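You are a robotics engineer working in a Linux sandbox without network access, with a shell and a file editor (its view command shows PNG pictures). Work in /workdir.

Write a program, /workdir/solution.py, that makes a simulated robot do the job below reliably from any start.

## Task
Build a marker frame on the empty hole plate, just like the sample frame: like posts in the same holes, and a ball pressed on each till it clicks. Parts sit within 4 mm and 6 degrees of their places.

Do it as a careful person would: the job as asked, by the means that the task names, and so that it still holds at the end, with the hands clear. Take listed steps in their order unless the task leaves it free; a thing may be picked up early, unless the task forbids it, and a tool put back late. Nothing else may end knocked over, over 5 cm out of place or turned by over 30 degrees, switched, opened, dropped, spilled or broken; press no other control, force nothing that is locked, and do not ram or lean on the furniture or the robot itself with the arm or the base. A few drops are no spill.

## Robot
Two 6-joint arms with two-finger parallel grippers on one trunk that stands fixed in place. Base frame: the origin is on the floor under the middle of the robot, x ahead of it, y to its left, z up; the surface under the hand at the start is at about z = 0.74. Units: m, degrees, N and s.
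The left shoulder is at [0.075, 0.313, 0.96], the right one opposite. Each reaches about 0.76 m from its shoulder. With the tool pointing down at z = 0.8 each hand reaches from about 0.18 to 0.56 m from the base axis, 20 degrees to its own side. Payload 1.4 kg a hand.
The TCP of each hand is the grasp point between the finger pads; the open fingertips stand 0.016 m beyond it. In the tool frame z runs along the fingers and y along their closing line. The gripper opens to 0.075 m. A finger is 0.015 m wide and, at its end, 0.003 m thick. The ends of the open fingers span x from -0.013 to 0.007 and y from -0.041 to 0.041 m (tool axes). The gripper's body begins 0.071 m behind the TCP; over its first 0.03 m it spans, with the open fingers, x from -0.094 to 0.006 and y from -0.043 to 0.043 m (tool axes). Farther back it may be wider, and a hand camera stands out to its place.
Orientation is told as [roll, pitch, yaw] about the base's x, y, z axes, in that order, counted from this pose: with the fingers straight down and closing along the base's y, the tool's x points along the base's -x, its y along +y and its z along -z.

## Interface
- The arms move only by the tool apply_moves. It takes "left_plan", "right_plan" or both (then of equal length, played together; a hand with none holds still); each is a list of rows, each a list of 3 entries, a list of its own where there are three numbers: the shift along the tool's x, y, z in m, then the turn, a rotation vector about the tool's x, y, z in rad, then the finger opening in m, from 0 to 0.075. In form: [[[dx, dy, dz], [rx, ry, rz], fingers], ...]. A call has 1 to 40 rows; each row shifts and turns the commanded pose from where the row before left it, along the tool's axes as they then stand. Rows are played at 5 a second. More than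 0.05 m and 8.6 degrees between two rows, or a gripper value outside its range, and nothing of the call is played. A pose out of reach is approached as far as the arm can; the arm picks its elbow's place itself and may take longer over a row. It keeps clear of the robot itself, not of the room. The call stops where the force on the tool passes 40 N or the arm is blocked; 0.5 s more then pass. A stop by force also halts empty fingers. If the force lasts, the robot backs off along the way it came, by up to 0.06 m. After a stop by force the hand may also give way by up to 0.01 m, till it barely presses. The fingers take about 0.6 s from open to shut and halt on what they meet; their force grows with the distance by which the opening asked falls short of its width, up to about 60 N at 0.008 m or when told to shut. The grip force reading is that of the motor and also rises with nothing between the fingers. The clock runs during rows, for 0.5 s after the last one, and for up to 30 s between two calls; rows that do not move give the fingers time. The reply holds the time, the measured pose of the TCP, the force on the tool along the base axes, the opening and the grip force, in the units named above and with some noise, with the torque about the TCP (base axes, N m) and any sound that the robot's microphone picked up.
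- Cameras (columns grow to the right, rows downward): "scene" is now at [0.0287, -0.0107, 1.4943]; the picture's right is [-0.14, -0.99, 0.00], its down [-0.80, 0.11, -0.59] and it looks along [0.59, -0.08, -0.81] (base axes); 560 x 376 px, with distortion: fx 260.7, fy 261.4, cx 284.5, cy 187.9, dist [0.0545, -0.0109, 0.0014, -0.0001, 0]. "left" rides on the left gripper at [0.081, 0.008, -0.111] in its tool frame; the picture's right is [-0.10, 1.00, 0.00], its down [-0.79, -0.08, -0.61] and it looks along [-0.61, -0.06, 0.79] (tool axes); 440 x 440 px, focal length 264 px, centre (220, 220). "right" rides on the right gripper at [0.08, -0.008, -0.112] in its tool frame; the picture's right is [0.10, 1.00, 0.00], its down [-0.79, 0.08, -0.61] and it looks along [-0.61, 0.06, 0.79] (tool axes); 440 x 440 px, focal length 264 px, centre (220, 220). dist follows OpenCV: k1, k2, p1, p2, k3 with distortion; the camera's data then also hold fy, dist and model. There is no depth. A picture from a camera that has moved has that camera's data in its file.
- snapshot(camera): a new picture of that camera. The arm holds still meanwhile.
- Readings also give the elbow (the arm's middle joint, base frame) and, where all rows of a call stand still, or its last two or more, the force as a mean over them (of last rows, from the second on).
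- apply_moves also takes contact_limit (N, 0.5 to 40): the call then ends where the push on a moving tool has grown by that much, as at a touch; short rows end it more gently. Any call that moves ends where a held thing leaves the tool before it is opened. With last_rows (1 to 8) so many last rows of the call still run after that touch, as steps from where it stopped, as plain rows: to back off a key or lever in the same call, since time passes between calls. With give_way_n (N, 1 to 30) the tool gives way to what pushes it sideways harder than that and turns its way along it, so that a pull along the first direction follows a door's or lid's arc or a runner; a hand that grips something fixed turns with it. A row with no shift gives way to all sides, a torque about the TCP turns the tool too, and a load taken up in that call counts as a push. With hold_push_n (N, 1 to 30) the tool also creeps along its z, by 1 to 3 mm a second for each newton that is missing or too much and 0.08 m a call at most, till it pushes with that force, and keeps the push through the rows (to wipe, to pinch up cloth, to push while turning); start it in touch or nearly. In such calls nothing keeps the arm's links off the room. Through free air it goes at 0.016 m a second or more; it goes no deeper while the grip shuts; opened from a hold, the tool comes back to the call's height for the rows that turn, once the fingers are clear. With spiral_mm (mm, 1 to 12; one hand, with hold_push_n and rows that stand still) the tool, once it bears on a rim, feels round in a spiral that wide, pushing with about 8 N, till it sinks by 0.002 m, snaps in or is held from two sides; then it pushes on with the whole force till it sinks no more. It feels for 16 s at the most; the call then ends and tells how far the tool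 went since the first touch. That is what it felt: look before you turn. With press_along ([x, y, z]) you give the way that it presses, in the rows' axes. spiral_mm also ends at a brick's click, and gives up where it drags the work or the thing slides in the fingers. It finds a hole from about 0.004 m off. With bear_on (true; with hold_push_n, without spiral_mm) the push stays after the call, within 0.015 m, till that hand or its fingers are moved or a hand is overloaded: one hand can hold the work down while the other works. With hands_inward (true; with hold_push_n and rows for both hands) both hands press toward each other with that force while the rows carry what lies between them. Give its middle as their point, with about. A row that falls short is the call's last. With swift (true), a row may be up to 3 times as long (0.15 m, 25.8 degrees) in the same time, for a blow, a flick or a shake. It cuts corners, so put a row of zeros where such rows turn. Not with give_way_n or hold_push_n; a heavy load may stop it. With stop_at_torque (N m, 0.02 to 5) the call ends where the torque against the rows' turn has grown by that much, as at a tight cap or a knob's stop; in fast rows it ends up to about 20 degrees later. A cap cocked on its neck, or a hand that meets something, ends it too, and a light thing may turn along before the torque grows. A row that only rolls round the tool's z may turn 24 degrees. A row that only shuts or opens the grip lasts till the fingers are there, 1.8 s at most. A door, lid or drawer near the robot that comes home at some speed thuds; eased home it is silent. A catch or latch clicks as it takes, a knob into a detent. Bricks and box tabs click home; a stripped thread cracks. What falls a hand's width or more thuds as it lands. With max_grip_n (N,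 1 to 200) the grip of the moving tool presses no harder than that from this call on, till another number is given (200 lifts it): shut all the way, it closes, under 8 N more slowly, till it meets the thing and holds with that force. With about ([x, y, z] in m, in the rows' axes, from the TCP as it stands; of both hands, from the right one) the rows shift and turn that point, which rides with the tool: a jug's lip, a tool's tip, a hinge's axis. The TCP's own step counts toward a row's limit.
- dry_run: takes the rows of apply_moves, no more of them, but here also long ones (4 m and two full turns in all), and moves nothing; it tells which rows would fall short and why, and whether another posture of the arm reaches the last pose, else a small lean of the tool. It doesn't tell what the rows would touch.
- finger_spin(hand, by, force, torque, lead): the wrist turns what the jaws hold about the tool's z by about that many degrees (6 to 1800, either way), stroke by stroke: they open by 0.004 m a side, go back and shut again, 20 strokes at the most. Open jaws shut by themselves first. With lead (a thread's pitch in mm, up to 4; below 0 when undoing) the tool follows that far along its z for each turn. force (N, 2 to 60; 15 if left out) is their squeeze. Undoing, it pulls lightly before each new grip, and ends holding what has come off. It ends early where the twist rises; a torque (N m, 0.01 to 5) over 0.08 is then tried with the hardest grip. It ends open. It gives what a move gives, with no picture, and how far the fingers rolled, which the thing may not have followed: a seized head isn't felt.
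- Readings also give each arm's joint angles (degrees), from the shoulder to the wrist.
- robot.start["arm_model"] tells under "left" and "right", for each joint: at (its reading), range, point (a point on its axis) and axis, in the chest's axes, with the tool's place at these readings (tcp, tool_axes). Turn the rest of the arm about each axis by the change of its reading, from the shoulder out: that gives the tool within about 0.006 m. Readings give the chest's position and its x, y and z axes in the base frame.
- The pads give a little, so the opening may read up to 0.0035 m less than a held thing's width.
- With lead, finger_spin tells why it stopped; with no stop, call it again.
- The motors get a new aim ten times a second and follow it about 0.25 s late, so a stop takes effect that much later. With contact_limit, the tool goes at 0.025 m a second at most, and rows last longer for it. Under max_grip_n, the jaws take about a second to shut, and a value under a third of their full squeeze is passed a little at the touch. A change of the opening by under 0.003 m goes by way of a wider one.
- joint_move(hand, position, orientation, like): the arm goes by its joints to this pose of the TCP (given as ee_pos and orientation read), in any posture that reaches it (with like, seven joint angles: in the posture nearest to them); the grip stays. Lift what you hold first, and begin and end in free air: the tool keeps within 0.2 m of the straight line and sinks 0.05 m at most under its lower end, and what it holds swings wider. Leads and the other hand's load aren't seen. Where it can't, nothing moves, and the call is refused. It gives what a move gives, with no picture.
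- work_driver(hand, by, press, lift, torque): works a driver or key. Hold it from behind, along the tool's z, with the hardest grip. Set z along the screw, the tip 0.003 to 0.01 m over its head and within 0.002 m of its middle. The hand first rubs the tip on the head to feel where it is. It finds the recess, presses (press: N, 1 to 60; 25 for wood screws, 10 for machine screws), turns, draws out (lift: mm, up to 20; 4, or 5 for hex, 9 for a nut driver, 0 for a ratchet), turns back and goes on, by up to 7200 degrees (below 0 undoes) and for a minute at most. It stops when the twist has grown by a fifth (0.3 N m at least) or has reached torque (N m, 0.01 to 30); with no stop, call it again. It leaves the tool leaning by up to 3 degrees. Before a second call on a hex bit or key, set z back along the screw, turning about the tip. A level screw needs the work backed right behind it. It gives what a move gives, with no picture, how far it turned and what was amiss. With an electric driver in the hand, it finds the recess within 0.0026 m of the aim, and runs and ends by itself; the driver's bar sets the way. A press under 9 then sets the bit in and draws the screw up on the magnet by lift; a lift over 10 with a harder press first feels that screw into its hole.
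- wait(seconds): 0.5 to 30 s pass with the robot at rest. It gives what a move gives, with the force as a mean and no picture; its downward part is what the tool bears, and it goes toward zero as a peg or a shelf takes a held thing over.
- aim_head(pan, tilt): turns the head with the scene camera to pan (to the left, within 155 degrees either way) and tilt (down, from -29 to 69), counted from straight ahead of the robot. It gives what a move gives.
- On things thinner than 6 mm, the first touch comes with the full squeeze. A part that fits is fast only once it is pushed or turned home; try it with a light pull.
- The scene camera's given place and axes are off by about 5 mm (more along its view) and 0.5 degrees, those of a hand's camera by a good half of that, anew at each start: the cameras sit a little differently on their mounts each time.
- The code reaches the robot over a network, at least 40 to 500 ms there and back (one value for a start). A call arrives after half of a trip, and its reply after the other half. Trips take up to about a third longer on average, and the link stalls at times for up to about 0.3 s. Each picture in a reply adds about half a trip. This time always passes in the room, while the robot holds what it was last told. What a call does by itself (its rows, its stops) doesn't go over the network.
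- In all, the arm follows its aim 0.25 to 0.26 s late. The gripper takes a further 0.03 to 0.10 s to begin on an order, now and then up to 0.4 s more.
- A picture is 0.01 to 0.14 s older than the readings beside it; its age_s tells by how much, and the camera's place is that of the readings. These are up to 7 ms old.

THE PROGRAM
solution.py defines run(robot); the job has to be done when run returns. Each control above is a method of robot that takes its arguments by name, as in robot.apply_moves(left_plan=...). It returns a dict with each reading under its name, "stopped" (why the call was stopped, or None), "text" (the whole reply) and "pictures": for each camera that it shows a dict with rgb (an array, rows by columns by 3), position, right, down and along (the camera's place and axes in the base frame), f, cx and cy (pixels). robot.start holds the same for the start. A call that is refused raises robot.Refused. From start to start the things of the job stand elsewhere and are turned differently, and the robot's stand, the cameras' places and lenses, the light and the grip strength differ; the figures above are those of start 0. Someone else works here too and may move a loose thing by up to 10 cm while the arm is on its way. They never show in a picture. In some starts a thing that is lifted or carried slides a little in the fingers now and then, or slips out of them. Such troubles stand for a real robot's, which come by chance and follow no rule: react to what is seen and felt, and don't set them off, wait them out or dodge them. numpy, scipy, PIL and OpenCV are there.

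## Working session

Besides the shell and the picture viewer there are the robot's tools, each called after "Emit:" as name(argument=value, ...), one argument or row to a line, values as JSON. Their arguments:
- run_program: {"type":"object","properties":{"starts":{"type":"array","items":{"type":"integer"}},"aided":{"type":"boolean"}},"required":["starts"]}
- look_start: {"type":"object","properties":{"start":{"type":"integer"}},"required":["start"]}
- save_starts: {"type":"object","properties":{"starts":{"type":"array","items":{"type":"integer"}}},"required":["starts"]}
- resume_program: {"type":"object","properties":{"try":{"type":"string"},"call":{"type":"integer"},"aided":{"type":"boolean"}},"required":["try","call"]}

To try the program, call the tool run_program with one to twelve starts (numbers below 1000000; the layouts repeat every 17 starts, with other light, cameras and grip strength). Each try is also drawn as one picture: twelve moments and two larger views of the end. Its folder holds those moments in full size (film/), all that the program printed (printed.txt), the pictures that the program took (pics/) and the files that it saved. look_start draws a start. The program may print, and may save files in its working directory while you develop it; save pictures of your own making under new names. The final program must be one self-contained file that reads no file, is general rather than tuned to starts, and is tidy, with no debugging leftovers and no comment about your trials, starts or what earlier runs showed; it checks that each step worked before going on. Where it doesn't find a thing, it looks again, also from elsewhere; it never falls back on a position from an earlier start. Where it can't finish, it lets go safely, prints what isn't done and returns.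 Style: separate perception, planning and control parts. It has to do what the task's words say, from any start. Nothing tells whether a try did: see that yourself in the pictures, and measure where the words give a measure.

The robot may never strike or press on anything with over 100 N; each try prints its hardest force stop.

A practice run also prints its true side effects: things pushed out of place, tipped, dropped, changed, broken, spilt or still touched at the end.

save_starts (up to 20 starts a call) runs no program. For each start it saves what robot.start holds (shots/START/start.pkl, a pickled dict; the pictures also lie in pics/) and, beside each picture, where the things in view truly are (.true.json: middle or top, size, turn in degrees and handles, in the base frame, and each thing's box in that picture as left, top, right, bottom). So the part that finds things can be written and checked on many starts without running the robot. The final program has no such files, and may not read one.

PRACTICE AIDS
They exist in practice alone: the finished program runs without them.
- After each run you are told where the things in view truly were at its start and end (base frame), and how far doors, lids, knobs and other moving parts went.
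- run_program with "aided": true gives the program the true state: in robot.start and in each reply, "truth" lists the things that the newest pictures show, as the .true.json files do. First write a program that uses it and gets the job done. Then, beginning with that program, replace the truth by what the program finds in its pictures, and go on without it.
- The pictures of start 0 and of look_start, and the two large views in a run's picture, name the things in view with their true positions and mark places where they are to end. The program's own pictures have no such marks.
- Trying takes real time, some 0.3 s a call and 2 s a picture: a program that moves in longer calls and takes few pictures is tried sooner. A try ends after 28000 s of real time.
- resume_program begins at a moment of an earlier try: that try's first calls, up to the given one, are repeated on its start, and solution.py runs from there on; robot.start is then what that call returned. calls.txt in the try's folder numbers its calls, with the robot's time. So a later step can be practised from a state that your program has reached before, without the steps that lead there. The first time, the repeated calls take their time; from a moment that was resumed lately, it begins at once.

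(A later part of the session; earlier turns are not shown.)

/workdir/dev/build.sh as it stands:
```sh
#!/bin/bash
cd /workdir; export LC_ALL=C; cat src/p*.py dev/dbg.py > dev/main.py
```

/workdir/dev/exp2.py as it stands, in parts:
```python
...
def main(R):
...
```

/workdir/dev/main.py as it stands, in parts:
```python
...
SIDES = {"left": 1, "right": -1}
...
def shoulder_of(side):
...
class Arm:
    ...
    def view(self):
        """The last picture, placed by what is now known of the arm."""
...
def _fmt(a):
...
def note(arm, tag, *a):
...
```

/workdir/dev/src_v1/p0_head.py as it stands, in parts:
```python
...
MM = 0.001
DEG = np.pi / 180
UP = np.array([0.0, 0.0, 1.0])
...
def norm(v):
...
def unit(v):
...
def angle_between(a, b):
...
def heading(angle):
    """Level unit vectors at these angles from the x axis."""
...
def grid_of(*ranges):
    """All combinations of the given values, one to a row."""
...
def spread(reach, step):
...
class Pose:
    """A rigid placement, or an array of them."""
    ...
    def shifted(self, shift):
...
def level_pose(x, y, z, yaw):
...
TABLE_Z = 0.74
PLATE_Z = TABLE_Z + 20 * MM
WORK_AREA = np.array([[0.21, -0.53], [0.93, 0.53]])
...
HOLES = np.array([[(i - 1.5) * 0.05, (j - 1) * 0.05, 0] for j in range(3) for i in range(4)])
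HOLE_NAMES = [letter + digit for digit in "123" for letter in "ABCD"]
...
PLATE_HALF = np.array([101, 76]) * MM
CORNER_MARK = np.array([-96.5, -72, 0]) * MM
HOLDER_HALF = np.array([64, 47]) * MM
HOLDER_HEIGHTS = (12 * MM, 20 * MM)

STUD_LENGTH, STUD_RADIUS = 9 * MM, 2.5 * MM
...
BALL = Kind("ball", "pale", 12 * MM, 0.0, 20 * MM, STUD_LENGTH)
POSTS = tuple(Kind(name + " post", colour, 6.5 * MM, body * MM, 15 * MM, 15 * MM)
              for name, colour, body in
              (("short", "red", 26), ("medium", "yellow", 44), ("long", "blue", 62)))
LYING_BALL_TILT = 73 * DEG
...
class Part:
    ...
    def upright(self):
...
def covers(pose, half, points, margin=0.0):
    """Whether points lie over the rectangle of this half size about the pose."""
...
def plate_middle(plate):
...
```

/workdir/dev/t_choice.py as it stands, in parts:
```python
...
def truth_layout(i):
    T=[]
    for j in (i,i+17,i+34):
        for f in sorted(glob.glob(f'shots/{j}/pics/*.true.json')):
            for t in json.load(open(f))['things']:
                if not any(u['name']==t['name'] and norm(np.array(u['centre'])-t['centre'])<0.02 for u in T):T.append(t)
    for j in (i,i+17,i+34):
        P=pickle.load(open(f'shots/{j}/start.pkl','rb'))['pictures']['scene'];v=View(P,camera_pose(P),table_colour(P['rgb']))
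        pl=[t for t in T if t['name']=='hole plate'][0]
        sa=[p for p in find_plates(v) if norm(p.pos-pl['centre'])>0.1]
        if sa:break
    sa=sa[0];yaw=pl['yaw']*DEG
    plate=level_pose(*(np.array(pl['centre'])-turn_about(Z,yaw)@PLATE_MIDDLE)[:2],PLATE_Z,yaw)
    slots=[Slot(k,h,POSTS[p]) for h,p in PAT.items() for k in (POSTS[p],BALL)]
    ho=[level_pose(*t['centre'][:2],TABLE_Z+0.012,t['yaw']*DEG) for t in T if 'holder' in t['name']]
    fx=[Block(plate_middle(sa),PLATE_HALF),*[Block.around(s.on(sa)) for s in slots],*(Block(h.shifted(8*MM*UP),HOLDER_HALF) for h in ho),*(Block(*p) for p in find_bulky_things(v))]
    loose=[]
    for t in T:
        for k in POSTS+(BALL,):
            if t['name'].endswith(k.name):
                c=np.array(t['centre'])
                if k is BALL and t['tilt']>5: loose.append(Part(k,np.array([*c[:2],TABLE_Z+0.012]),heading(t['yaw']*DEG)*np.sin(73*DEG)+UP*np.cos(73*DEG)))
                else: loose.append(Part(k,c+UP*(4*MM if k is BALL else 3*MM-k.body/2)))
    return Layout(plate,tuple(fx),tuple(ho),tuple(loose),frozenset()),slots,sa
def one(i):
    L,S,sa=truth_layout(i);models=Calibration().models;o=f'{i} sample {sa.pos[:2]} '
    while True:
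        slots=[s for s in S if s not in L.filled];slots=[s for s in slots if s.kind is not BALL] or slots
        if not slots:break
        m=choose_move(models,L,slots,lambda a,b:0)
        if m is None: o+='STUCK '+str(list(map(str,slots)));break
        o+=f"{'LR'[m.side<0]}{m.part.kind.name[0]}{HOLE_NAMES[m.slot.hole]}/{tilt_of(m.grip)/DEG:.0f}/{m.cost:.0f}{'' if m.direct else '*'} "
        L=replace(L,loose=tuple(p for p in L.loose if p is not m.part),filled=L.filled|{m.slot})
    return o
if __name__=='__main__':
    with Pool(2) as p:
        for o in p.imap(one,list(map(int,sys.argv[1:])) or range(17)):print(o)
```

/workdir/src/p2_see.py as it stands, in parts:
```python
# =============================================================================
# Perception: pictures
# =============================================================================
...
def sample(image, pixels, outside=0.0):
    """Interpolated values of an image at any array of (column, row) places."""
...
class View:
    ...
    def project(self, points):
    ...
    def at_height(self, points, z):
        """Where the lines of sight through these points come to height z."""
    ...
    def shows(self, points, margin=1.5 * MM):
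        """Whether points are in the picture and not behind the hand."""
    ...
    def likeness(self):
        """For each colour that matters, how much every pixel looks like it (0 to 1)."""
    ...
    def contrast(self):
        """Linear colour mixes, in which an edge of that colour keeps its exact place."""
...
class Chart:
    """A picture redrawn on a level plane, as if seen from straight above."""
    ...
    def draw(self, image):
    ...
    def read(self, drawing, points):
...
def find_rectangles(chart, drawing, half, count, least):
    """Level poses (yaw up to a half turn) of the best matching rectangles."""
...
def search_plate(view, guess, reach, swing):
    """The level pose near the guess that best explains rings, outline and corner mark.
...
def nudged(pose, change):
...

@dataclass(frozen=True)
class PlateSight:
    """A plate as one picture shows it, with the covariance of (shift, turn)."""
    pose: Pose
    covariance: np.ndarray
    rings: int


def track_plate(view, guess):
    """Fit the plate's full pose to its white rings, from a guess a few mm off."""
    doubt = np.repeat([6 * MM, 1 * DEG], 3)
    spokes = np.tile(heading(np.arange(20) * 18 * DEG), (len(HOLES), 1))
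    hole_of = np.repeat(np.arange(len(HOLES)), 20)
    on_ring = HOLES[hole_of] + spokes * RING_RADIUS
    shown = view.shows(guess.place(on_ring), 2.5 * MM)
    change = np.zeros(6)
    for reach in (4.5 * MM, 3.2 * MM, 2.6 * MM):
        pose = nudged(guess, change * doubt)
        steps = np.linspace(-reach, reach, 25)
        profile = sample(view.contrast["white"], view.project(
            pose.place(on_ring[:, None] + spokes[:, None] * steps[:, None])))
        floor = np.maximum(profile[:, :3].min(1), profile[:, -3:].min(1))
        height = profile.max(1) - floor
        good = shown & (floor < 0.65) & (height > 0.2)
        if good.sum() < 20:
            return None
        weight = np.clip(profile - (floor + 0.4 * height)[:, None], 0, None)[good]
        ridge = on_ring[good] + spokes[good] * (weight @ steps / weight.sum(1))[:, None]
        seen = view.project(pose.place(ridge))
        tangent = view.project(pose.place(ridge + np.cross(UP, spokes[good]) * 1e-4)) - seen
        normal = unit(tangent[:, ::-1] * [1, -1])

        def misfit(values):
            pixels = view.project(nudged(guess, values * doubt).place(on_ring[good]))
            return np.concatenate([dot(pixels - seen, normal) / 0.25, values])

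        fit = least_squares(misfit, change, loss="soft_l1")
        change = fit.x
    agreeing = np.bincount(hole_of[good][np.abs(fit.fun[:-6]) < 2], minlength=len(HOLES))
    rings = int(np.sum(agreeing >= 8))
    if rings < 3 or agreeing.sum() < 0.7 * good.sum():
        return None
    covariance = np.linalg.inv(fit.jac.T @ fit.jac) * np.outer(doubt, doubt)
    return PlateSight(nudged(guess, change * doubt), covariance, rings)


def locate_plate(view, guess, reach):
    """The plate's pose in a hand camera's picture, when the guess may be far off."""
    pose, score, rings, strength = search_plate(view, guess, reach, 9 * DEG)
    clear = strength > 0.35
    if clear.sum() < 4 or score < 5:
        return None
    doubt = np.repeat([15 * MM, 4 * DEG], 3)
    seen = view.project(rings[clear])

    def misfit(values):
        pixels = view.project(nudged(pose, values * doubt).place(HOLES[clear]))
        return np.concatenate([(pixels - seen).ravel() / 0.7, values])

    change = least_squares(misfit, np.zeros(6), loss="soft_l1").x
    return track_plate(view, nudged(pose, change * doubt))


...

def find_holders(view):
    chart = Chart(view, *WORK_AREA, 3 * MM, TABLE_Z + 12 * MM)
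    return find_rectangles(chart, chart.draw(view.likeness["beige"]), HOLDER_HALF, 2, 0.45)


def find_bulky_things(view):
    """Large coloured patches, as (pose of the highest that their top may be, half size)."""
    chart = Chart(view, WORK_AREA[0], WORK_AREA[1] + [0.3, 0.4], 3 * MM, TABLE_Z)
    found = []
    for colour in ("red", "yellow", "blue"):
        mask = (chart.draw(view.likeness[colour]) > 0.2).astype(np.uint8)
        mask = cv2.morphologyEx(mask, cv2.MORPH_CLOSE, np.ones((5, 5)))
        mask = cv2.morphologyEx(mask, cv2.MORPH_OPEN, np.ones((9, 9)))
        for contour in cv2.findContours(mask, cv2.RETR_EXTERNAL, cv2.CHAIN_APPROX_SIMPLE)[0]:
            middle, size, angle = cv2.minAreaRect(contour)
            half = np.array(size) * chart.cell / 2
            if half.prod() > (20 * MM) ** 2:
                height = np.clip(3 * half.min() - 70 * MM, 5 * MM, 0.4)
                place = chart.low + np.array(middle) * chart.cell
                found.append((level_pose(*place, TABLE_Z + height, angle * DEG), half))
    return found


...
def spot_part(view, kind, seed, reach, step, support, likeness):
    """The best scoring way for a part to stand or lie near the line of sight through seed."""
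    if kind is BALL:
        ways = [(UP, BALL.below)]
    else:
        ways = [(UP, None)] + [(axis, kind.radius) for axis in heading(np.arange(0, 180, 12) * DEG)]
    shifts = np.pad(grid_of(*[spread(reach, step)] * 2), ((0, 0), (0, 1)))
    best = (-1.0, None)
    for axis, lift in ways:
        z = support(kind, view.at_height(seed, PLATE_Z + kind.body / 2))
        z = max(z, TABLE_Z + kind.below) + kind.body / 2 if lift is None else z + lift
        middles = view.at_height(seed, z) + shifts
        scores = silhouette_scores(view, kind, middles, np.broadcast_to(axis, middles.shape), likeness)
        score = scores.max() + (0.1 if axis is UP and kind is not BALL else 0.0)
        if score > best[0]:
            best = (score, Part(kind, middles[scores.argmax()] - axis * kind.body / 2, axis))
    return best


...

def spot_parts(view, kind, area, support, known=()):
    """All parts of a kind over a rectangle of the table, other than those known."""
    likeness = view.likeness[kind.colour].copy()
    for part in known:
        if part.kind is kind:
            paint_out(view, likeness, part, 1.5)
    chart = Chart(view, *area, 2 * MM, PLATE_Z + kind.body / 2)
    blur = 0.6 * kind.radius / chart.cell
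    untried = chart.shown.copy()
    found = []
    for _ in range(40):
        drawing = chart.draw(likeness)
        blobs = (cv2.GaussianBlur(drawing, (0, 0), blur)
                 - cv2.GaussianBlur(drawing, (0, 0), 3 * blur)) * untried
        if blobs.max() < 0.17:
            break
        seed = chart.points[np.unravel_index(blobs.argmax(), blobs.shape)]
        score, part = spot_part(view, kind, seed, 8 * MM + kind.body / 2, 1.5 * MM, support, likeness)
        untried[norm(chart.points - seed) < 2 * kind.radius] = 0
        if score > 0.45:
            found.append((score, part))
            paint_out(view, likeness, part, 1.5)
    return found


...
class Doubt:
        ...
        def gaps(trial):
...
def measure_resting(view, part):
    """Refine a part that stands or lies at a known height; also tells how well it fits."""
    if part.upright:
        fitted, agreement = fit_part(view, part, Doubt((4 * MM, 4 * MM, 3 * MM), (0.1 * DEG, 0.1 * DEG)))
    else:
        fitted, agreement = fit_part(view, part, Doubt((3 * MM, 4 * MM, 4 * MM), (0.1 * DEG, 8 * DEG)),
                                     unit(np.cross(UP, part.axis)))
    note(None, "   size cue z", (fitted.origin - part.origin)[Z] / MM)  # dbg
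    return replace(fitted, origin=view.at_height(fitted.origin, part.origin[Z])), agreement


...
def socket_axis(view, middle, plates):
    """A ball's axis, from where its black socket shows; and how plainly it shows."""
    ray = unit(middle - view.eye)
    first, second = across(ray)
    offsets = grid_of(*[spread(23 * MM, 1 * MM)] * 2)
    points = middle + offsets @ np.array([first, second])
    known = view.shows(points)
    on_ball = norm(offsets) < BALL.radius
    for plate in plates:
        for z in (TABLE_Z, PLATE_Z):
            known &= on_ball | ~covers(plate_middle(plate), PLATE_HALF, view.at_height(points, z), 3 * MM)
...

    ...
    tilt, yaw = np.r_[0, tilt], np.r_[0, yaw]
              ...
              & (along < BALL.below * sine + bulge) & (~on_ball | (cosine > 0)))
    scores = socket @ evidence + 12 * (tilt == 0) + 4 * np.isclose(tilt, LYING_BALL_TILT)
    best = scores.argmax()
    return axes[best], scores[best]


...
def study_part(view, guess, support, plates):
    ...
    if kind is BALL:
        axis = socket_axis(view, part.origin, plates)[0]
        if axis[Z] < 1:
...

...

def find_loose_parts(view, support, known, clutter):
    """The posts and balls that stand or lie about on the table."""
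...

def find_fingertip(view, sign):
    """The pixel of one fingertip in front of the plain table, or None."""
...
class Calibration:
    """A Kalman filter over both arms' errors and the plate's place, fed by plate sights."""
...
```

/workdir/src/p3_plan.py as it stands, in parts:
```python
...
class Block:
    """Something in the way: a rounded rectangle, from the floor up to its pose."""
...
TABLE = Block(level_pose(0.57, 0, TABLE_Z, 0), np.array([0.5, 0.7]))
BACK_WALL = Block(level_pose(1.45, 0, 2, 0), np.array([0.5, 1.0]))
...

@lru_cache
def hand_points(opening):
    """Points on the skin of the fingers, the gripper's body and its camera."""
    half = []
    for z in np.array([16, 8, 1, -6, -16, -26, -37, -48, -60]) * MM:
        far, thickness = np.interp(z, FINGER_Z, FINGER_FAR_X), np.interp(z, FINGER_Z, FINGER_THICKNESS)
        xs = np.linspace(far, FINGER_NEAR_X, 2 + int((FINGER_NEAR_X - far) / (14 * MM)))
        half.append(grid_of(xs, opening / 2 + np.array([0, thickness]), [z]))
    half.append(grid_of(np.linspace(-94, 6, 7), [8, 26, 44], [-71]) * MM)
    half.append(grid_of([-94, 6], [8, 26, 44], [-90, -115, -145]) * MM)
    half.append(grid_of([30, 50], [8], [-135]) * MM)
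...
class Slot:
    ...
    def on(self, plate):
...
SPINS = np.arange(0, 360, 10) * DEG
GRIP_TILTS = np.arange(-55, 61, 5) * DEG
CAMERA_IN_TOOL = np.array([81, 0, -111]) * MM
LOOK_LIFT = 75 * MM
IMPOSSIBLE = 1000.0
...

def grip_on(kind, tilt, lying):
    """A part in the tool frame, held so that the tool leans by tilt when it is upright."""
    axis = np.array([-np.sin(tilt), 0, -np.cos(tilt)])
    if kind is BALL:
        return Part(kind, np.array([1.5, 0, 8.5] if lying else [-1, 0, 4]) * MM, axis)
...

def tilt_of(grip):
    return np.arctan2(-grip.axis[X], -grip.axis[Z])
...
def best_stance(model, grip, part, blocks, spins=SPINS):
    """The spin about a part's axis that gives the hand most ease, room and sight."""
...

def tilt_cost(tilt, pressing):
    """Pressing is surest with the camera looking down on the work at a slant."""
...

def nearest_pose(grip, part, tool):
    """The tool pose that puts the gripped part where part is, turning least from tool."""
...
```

```bash
cd /workdir; python3 - <<'E'
s=open('src/p0_head.py').read()
s=s.replace("HOLDER_HEIGHTS = (12 * MM, 20 * MM)\n","HOLDER_NESTS = grid_of([-42, 0, 42], [-25, 25], [0]) * MM\nPEG_HOLDER_Z, HOLE_HOLDER_Z = TABLE_Z + 12 * MM, TABLE_Z + 20 * MM\n")
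open('src/p0_head.py','w').write(s)

s=open('src/p2_see.py').read()
old=s[s.index('def find_holders'):s.index('def find_bulky_things')]
new='''def find_holders(view):
    """The poses of the holders' tops.  The one with dark holes is the thicker."""
    chart = Chart(view, *WORK_AREA, 3 * MM, PEG_HOLDER_Z)
    around = grid_of(*[spread(8 * MM, 2 * MM)] * 2, [0])
    holders = []
    for pose in find_rectangles(chart, chart.draw(view.likeness["beige"]), HOLDER_HALF, 2, 0.45):
        light = sample(view.contrast["white"], view.project(pose.place(HOLDER_NESTS[:, None] + around)))
        holed = np.median(light.min(1)) < 0.75 * np.median(light)
        note(None, "holder", pose.pos, np.median(light.min(1)) / np.median(light))  # dbg
        holders.append(Pose(pose.rot, view.at_height(pose.pos, HOLE_HOLDER_Z if holed else PEG_HOLDER_Z)))
    return holders


'''
s=s.replace(old,new)
s=s.replace("z = support(kind, view.at_height(seed, PLATE_Z + kind.body / 2))","z = support(view.at_height(seed, PLATE_Z + kind.body / 2))")
s=s.replace("def track_plate(view, guess):","def track_plate(view, guess, least_rings):").replace("if rings < 3 or","if rings < least_rings or").replace("return track_plate(view, nudged(pose, change * doubt))","return track_plate(view, nudged(pose, change * doubt), least_rings)")
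s=s.replace("def locate_plate(view, guess, reach):","def locate_plate(view, guess, least_rings):").replace("search_plate(view, guess, reach, 9 * DEG)","search_plate(view, guess, 30 * MM, 9 * DEG)")
s=s.replace("12 * (tilt == 0) + 4 * np.isclose(tilt, LYING_BALL_TILT)","30 * (tilt == 0) + 22 * np.isclose(tilt, LYING_BALL_TILT)")
s=s.replace('''    """A ball's axis, from where its black socket shows; and how plainly it shows."""''','''    """A ball's axis, from where its black socket shows."""''')
s=s.replace("    best = scores.argmax()\n    return axes[best], scores[best]\n","    return axes[scores.argmax()]\n").replace("socket_axis(view, part.origin, plates)[0]","socket_axis(view, part.origin, plates)")
old=s[s.index('def find_loose_parts'):s.index('def find_fingertip')]
new='''def find_loose_parts(view, support, known, plates, clutter):
    """The posts and balls that stand or lie about on the table, other than those known."""
    ground = view.likeness["green"] + view.likeness["beige"]
    ring = heading(np.arange(16) * 22.5 * DEG) * 24 * MM
    marks = np.array([plate.place(CORNER_MARK) for plate in plates])
    parts = []
    for kind in (*POSTS, BALL):
        for score, part in spot_parts(view, kind, support, known):
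            behind = view.at_height(part.middle, TABLE_Z)
            on_plate = any(covers(plate_middle(plate), PLATE_HALF, point)
                           for plate in plates for point in (behind, part.middle))
            if (score > (0.55 if kind is BALL else 0.45)
                    and (on_plate or sample(ground, view.project(part.middle + ring)).mean() > 0.3)
                    and norm(marks - view.at_height(part.middle, PLATE_Z)).min() > 13 * MM
                    and not any(covers(pose, half, behind, 4 * MM) for pose, half in clutter)):
                parts.append(part)
    return parts


'''
s=s.replace(old,new)
s=s.replace('''def spot_parts(view, kind, area, support, known=()):
    """All parts of a kind over a rectangle of the table, other than those known."""''','''def spot_parts(view, kind, support, known):
    """All that looks like a part of this kind, with scores, other than those known."""''').replace("Chart(view, *area, 2 * MM","Chart(view, *WORK_AREA, 2 * MM")
s=s.replace('    note(None, "   size cue z", (fitted.origin - part.origin)[Z] / MM)  # dbg\n','')
open('src/p2_see.py','w').write(s)

s=open('src/p3_plan.py').read()
old=s[s.index('@dataclass(frozen=True)\nclass Layout'):s.index('# =============================================================================\n# Planning: grips')]
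new='''@dataclass(frozen=True)
class Layout:
    """Where everything on the table is."""
    plate: Pose
    sample: Pose
    slots: tuple
    filled: frozenset = frozenset()
    loose: tuple = ()
    holders: tuple = ()
    clutter: tuple = ()

    @property
    def plates(self):
        return self.plate, self.sample

    @property
    def missing(self):
        return [slot for slot in self.slots if slot not in self.filled]

    def mounted(self, but=None):
        return ([slot.on(self.sample) for slot in self.slots]
                + [slot.on(self.plate) for slot in self.filled if slot != but])

    def slabs(self):
        return ([Block(plate_middle(plate), PLATE_HALF) for plate in self.plates]
                + [Block(holder, HOLDER_HALF) for holder in self.holders])

    def blocks(self, but=None):
        """Everything that is in the way, but for one loose part or filled slot."""
        parts = [part for part in self.loose if part is not but] + self.mounted(but)
        return [TABLE, BACK_WALL, *self.slabs(), *(Block(*patch) for patch in self.clutter),
                *map(Block.around, parts)]

    def support(self, point):
        """The height of what a part at this place rests on."""
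        return max([TABLE_Z] + [slab.pose.pos[Z] for slab in self.slabs() if covers(slab.pose, slab.half, point)])


'''
s=s.replace(old,new)
s=s.replace("GRIP_TILTS = np.arange(-55, 61, 5) * DEG\n","")
s=s.replace('''def grip_on(kind, tilt, lying):
    """A part in the tool frame, held so that the tool leans by tilt when it is upright."""
    axis = np.array([-np.sin(tilt), 0, -np.cos(tilt)])
''','''def grip_on(kind, tilt, lying, skew=0.0):
    """A part in the tool frame, held so that the tool leans by tilt when it is upright."""
    axis = np.array([-np.sin(tilt) * np.cos(skew), np.sin(skew), -np.cos(tilt) * np.cos(skew)])
''')
s=s.replace('''def tilt_of(grip):''','''@lru_cache
def grips_for(kind, lying):
    if not lying:
        return [grip_on(kind, tilt * DEG, False) for tilt in (*range(-10, 35, 5), *range(33, 61, 3))]
    skews = (0, -25, 25, -50, 50) if kind is BALL else (0,)
    return [grip_on(kind, tilt * DEG, True, skew * DEG)
            for skew in skews for tilt in range(-120, 131, 20 if skew else 10)]


def tilt_of(grip):''')
old=s[s.index('def tilt_cost'):s.index('def nearest_pose')]
s=s.replace(old,'')
open('src/p3_plan.py','w').write(s)
E
cat > src/p3b_choice.py <<'E'
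# =============================================================================
# Planning: which part goes next, and where
# =============================================================================

RELAY_COST = 14.0
EASY_REACH = 0.69
LONGEST_PULL = 42 * MM


@dataclass(frozen=True, eq=False)
class Move:
    """A part, how an arm grips it, and the slot that it is meant for.

    A move that is not direct only puts the part down where it can be gripped better.
    """
    cost: float
    side: int
    part: Part
    grip: Part
    spin: float
    slot: Slot
    direct: bool


@dataclass(frozen=True, eq=False)
class Trouble:
    """A place where a step has failed, and with which arm and grip."""
    place: np.ndarray
    side: int
    grip: Part


def wariness(troubles, side, grip, part):
    """The cost of trying again what has failed; another grip or arm costs less."""
    return sum(9 + (trouble.side == side) * (3 + 6 * (angle_between(trouble.grip.axis, grip.axis) < 11 * DEG))
               for trouble in troubles if norm(trouble.place - part.origin) < 15 * MM)


def can_stand_up(grip):
    """Whether the hand keeps clear of the table when it holds the lying part upright."""
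    return -42 * DEG < tilt_of(grip) < 52 * DEG and abs(grip.axis[Y]) < 0.2


def relay_cost(grip, part):
    if part.upright or can_stand_up(grip):
        return RELAY_COST + (tilt_of(grip) / (45 * DEG)) ** 2
    return 2 * RELAY_COST + 25 * grip.axis[Y] ** 2


def mount_stance(model, grip, slot, layout):
    """Mounting is surest with the camera looking down on the plate at a slant."""
    stance = best_stance(model, grip, slot.on(layout.plate), layout.blocks(slot.base))
    tilt = tilt_of(grip) / DEG
    return replace(stance, cost=stance.cost + ((tilt - 12) / 18) ** 2 + 2 * max(tilt - 48, 0))


def choose_move(models, layout, slots, troubles):
    """The next move toward filling these slots, or None if no part for them can be gripped.

    Parts are shared out among the slots first.  Then goes the part that is easy
    to take and whose slot would be hardest to reach once the others are filled.
    """
    @lru_cache(maxsize=None)
    def picks(part):
        blocks = layout.blocks(part)
        return [(side, grip, best_stance(model, grip, part, blocks))
                for side, model in models.items() for grip in grips_for(part.kind, not part.upright)]

    @lru_cache(maxsize=None)
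    def mounting(side, grip, slot):
        return (mount_stance(models[side], grip, slot, layout).cost
                + wariness(troubles, side, grip, slot.on(layout.plate)))

    def best_move(part, slot):
        easiest = min(mounting(side, grip, slot) for side in models for grip in grips_for(slot.kind, False))
        moves = []
        for side, grip, stance in picks(part):
            relay = direct = relay_cost(grip, part) + easiest
            if stance.cost < IMPOSSIBLE and (part.upright or part.kind is not BALL):
                direct = min(mounting(side, grip, slot), relay)
            cost = stance.cost + wariness(troubles, side, grip, part) + direct
            moves.append(Move(cost, side, part, grip, stance.spin, slot, direct < relay))
        return min(moves, key=lambda move: move.cost)

    chosen = []
    for kind in (*POSTS, BALL):
        table = [[best_move(part, slot) for slot in slots if slot.kind is kind]
                 for part in layout.loose if part.kind is kind]
        if table:
            pairs = zip(*linear_sum_assignment([[move.cost for move in row] for row in table]))
            chosen += [table[row][column] for row, column in pairs]

    def urgency(move):
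        if not move.direct:
            return -0.3 * move.cost
        crowded = replace(layout, filled=layout.filled | set(slots) - {move.slot})
        now, later = (mount_stance(models[move.side], move.grip, move.slot, state).cost
                      for state in (layout, crowded))
        return min(later - now, 30) - 0.3 * (move.cost - now)

    return max((move for move in chosen if move.cost < IMPOSSIBLE), key=urgency, default=None)


def free_places(layout, count):
    """Well spaced places on the table with much room, in easy reach of both arms."""
    places = grid_of(np.arange(0.26, 0.66, 0.02), spread(0.4, 0.02), [TABLE_Z])
    room = np.min([block.gaps(places) for block in layout.blocks() if block is not TABLE], axis=0)
    merit = np.minimum(room, 70 * MM) - 0.1 * norm(places - [0.38, 0, TABLE_Z])
    chosen = []
    for place in places[np.argsort(-merit)]:
        if len(chosen) < count and all(norm(place - other) > 70 * MM for other in chosen):
            chosen.append(place)
    return chosen


def ways_to_rest(kind, place):
    """A part standing at a place on the table, then lying there in many directions."""
    tilt = LYING_BALL_TILT if kind is BALL else 90 * DEG
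    axes = heading(np.arange(0, 360, 30) * DEG) * np.sin(tilt) + UP * np.cos(tilt)
    return ([Part(kind, place + kind.below * UP)]
            + [Part(kind, place + kind.radius * UP - axis * kind.body / 2, axis) for axis in axes])


def choose_spot(models, side, held, layout, slot):
    """How to put the held part down so that it is easiest to go on from there: (part, spin)."""
    blocks = layout.blocks()
    options = {False: [], True: []}    # for a standing and a lying part: (cost to go on, model, grip)
    for model in models.values():
        options[False] += [(mount_stance(model, grip, slot, layout).cost, model, grip)
                           for grip in grips_for(held.kind, False)]
        options[True] += [(RELAY_COST + (tilt_of(grip) / (45 * DEG)) ** 2, model, grip)
                          for grip in grips_for(held.kind, True) if can_stand_up(grip)]
    easiest = sorted(options[False], key=lambda option: option[0])[:8]
    options = {False: [(cost - easiest[0][0], *rest) for cost, *rest in easiest], True: options[True]}

    best = (3 * IMPOSSIBLE, None, None)
    parts = [part for place in free_places(layout, 14) for part in ways_to_rest(held.kind, place)]
    for part in sorted(parts, key=lambda part: not part.upright):
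        if not part.upright and best[0] < RELAY_COST:
            break
        stance = best_stance(models[side], held, part, blocks)
        if stance.cost < min(best[0], IMPOSSIBLE):
            cost = stance.cost + min(later + best_stance(model, grip, part, blocks).cost
                                     for later, model, grip in options[not part.upright])
            best = min(best, (cost, part, stance.spin), key=lambda option: option[0])
    return best[1:]


def choose_pull(layout):
    """A short free shift of the plate, if that is needed to bring all holes within reach."""
    def farthest(shift):
        places = layout.plate.place(HOLES[[slot.hole for slot in layout.missing]]) + shift
        return np.min([norm((places - shoulder_of(side))[:, :2]) for side in SIDES.values()], axis=0).max()

    if farthest(0.0) < EASY_REACH:
        return None
    corners = grid_of(np.linspace(-1, 1, 21), np.linspace(-1, 1, 15), [0]) * [*PLATE_HALF, 0] - 15 * MM * UP
    footprint = plate_middle(layout.plate).place(corners)
    others = replace(layout, plate=layout.sample, filled=frozenset()).blocks()[1:]
    shifts = [length * heading(angle) for length in np.linspace(0.4, 1, 4) * LONGEST_PULL
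              for angle in np.arange(120, 241, 15) * DEG]
    free = [shift for shift in shifts if min(block.gaps(footprint + shift).min() for block in others) > 6 * MM]
    return min(free, key=farthest, default=None)


def pulls_straight(layout, slot, shift):
    """Whether a pull at this slot's post shifts the plate without turning it much."""
    return norm(np.cross(slot.on(layout.plate).origin - plate_middle(layout.plate).pos, unit(shift))) < 40 * MM


E
python3 - <<'E'
s=open('/workdir/dev/t_choice.py').read()
a=s.index("    ho=[");b=s.index("    loose=[]")
s=s[:a]+"    ho=[level_pose(*t['centre'][:2],HOLE_HOLDER_Z if 'post' in t['name'] else PEG_HOLDER_Z,t['yaw']*DEG) for t in T if 'holder' in t['name']]\n"+s[b:]
s=s.replace("return Layout(plate,tuple(fx),tuple(ho),tuple(loose),frozenset()),slots,sa","return Layout(plate,sa,tuple(slots),frozenset(),tuple(loose),tuple(ho),tuple(find_bulky_things(v))),slots,sa")
a=s.index("def one(i)");b=s.index("if __name__")
s=s[:a]+'''def one(i):
    L,S,sa=truth_layout(i);models=Calibration().models;o=f'{i} ';t0=time.time()
    pull=choose_pull(L)
    if pull is not None:
        o+=f'PULL {pull*1000} {[str(s) for s in S if s.kind is not BALL and pulls_straight(L,s,pull)]} ';L=replace(L,plate=L.plate.shifted(pull))
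    for n in range(20):
        slots=L.missing;slots=[s for s in slots if s.kind is not BALL] or slots
        if not slots:break
        m=choose_move(models,L,slots,[])
        if m is None: o+='STUCK '+str(list(map(str,slots)));break
        o+=f"{'LR'[m.side<0]}{m.part.kind.name[0]}{HOLE_NAMES[m.slot.hole]}/{tilt_of(m.grip)/DEG:.0f}/{m.cost:.0f}{'' if m.direct else '*'} "
        L=replace(L,loose=tuple(p for p in L.loose if p is not m.part))
        if m.direct:L=replace(L,filled=L.filled|{m.slot})
        else:
            t1=time.time();p,_=choose_spot(models,m.side,m.grip,L,m.slot)
            if p is None:o+='NOSPOT';break
            o+=f'[{main._fmt(p)} {time.time()-t1:.0f}s] ';L=replace(L,loose=L.loose+(p,))
    return o+f'{time.time()-t0:.0f}s'
'''+s[b:]
open('/workdir/dev/t_choice.py','w').write(s)
E
bash dev/build.sh; python3 dev/t_choice.py
```

```text
0 LmD3/33/1 LsD1/30/2 LsA1/10/0 LlA3/10/0 LlC3/25/1 LmB2/10/0 LbD3/36/3 RbD1/25/1 LbC3/25/1 RbB2/25/1 RbA3/36/3 RbA1/15/1 11s
1 LsA1/25/1 LsD1/48/6 LmB2/15/0 LmD3/10/1 LlC3/15/1 LlA3/20/0 LbC3/39/3 RbA1/10/0 RbB2/10/0 RbA3/10/0 RbD1/30/2 RbD3/80/30* [ball@[ 340. -240.  752.]ax[0.96 0.   0.29] 2s] RbD3/40/16* [ball@[400. 100. 760.] 1s] LbD3/10/1 17s
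2 LmD3/5/1 LsA1/25/1 LsD1/10/0 LlC3/10/0 LlA3/20/0 LmB2/10/0 RbA1/30/2 RbC3/10/0 LbD1/10/0 RbB2/10/0 RbA3/15/1 LbD3/39/3 13s
3 RsD1/20/1 LsA1/25/1 RlC3/20/0 LlA3/10/0 RmD3/20/0 LmB2/20/0 RbD3/10/0 RbB2/10/0 RbC3/25/1 LbA1/39/3 RbA3/39/3 RbD1/120/30* [ball@[380. 240. 752.]ax[0.48 0.83 0.29] 1s] LbD1/30/16* [ball@[ 260. -240.  760.] 0s] RbD1/10/0 16s
4 PULL [-36.37 -21.     0.  ] ['medium post at B2'] LmD3/20/0 LmB2/39/3 LlA3/36/2 LlC3/25/1 LsD1/39/3 LsA1/15/20* [short post@[340. 200. 755.] 0s] RsA1/48/6 RbA1/51/12 LbD3/20/1 RbB2/45/4 RbC3/42/4 LbD1/39/3 RbA3/30/2 10s
5 LmD3/33/2 LsA1/10/0 LsD1/39/3 LlC3/30/1 LlA3/20/1 LmB2/15/0 RbC3/45/4 LbB2/15/1 RbD3/39/4 RbA1/39/3 RbD1/30/2 RbA3/40/18* [ball@[320. 160. 760.] 1s] LbA3/25/1 13s
6 LmD3/42/3 LsA1/10/0 LmB2/25/1 LsD1/25/1 LlC3/39/3 LlA3/30/1 RbC3/42/4 LbA1/10/0 LbA3/45/4 LbB2/25/1 RbD3/36/3 RbD1/15/2 11s
7 LsA1/10/0 LsD1/10/0 LmB2/15/0 LlA3/25/1 LlC3/20/1 LmD3/20/0 RbD3/10/0 RbA1/30/2 RbB2/25/1 RbD1/15/1 RbA3/20/1 STUCK ['ball at C3']15s
8 LsD1/36/2 LsA1/15/0 RmD3/45/4 RlC3/36/2 LlA3/36/2 LmB2/30/1 RbC3/33/2 RbD1/10/0 LbA1/15/1 RbD3/30/2 RbB2/30/2 LbA3/39/3 11s
9 LsD1/45/5 LmD3/15/0 LsA1/33/2 LlC3/20/1 LlA3/15/0 LmB2/15/0 RbA1/10/0 LbC3/10/0 RbA3/25/1 RbB2/20/1 RbD1/45/5 RbD3/-40/37* [ball@[280.  40. 752.]ax[-0.48 -0.83  0.29] 3s] LbD3/30/17* [ball@[380. -80. 760.] 1s] LbD3/15/1 18s
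10 LmD3/10/0 LsD1/15/0 LmB2/15/0 LlC3/10/0 LlA3/10/0 LsA1/25/1 RbD3/39/3 RbB2/25/1 RbC3/25/1 RbA1/30/2 RbA3/10/1 RbD1/-30/18* [ball@[ 300. -120.  760.] 1s] LbD1/10/0 15s
11 LmD3/39/3 LsD1/20/1 LsA1/10/0 LmB2/20/0 LlC3/33/2 LlA3/25/1 RbD3/45/4 LbA1/10/0 LbC3/36/3 RbD1/30/2 LbA3/30/2 RbB2/45/5 13s
12 RlC3/33/2 LsD1/39/3 LlA3/30/1 LmB2/25/1 RsA1/39/3 RmD3/39/3 RbD3/30/2 RbC3/39/3 RbA1/30/2 RbB2/30/2 LbA3/33/2 RbD1/10/3 12s
13 LmD3/15/0 LsD1/25/1 LsA1/10/0 LmB2/10/0 LlA3/10/0 LlC3/10/0 LbC3/30/2 RbB2/42/4 RbA1/10/0 RbA3/10/0 LbD1/15/1 RbD3/15/1 14s
14 RsD1/10/0 LmB2/39/2 LlA3/42/3 RmD3/45/4 RlC3/51/11 LsA1/57/19* [short post@[360. 120. 755.] 0s] RsA1/20/1 RbC3/30/2 RbD1/5/1 RbA1/20/1 RbB2/25/1 RbA3/39/3 RbD3/33/3 14s
15 LsD1/30/2 LmD3/15/0 LlA3/5/0 LlC3/10/0 LmB2/10/0 LsA1/15/1 LbD1/30/2 RbB2/33/2 RbA1/10/1 RbA3/20/1 RbC3/39/10 RbD3/-40/37* [ball@[300. 120. 752.]ax[-0.   -0.96  0.29] 3s] LbD3/30/16* [ball@[380. -80. 760.] 1s] LbD3/15/1 19s
16 LmD3/42/4 LsA1/10/0 LmB2/25/1 LlA3/30/2 LlC3/36/2 LsD1/36/2 RbD3/30/2 RbD1/10/0 RbC3/39/3 RbA1/30/2 RbB2/30/2 LbA3/42/4 12s
```

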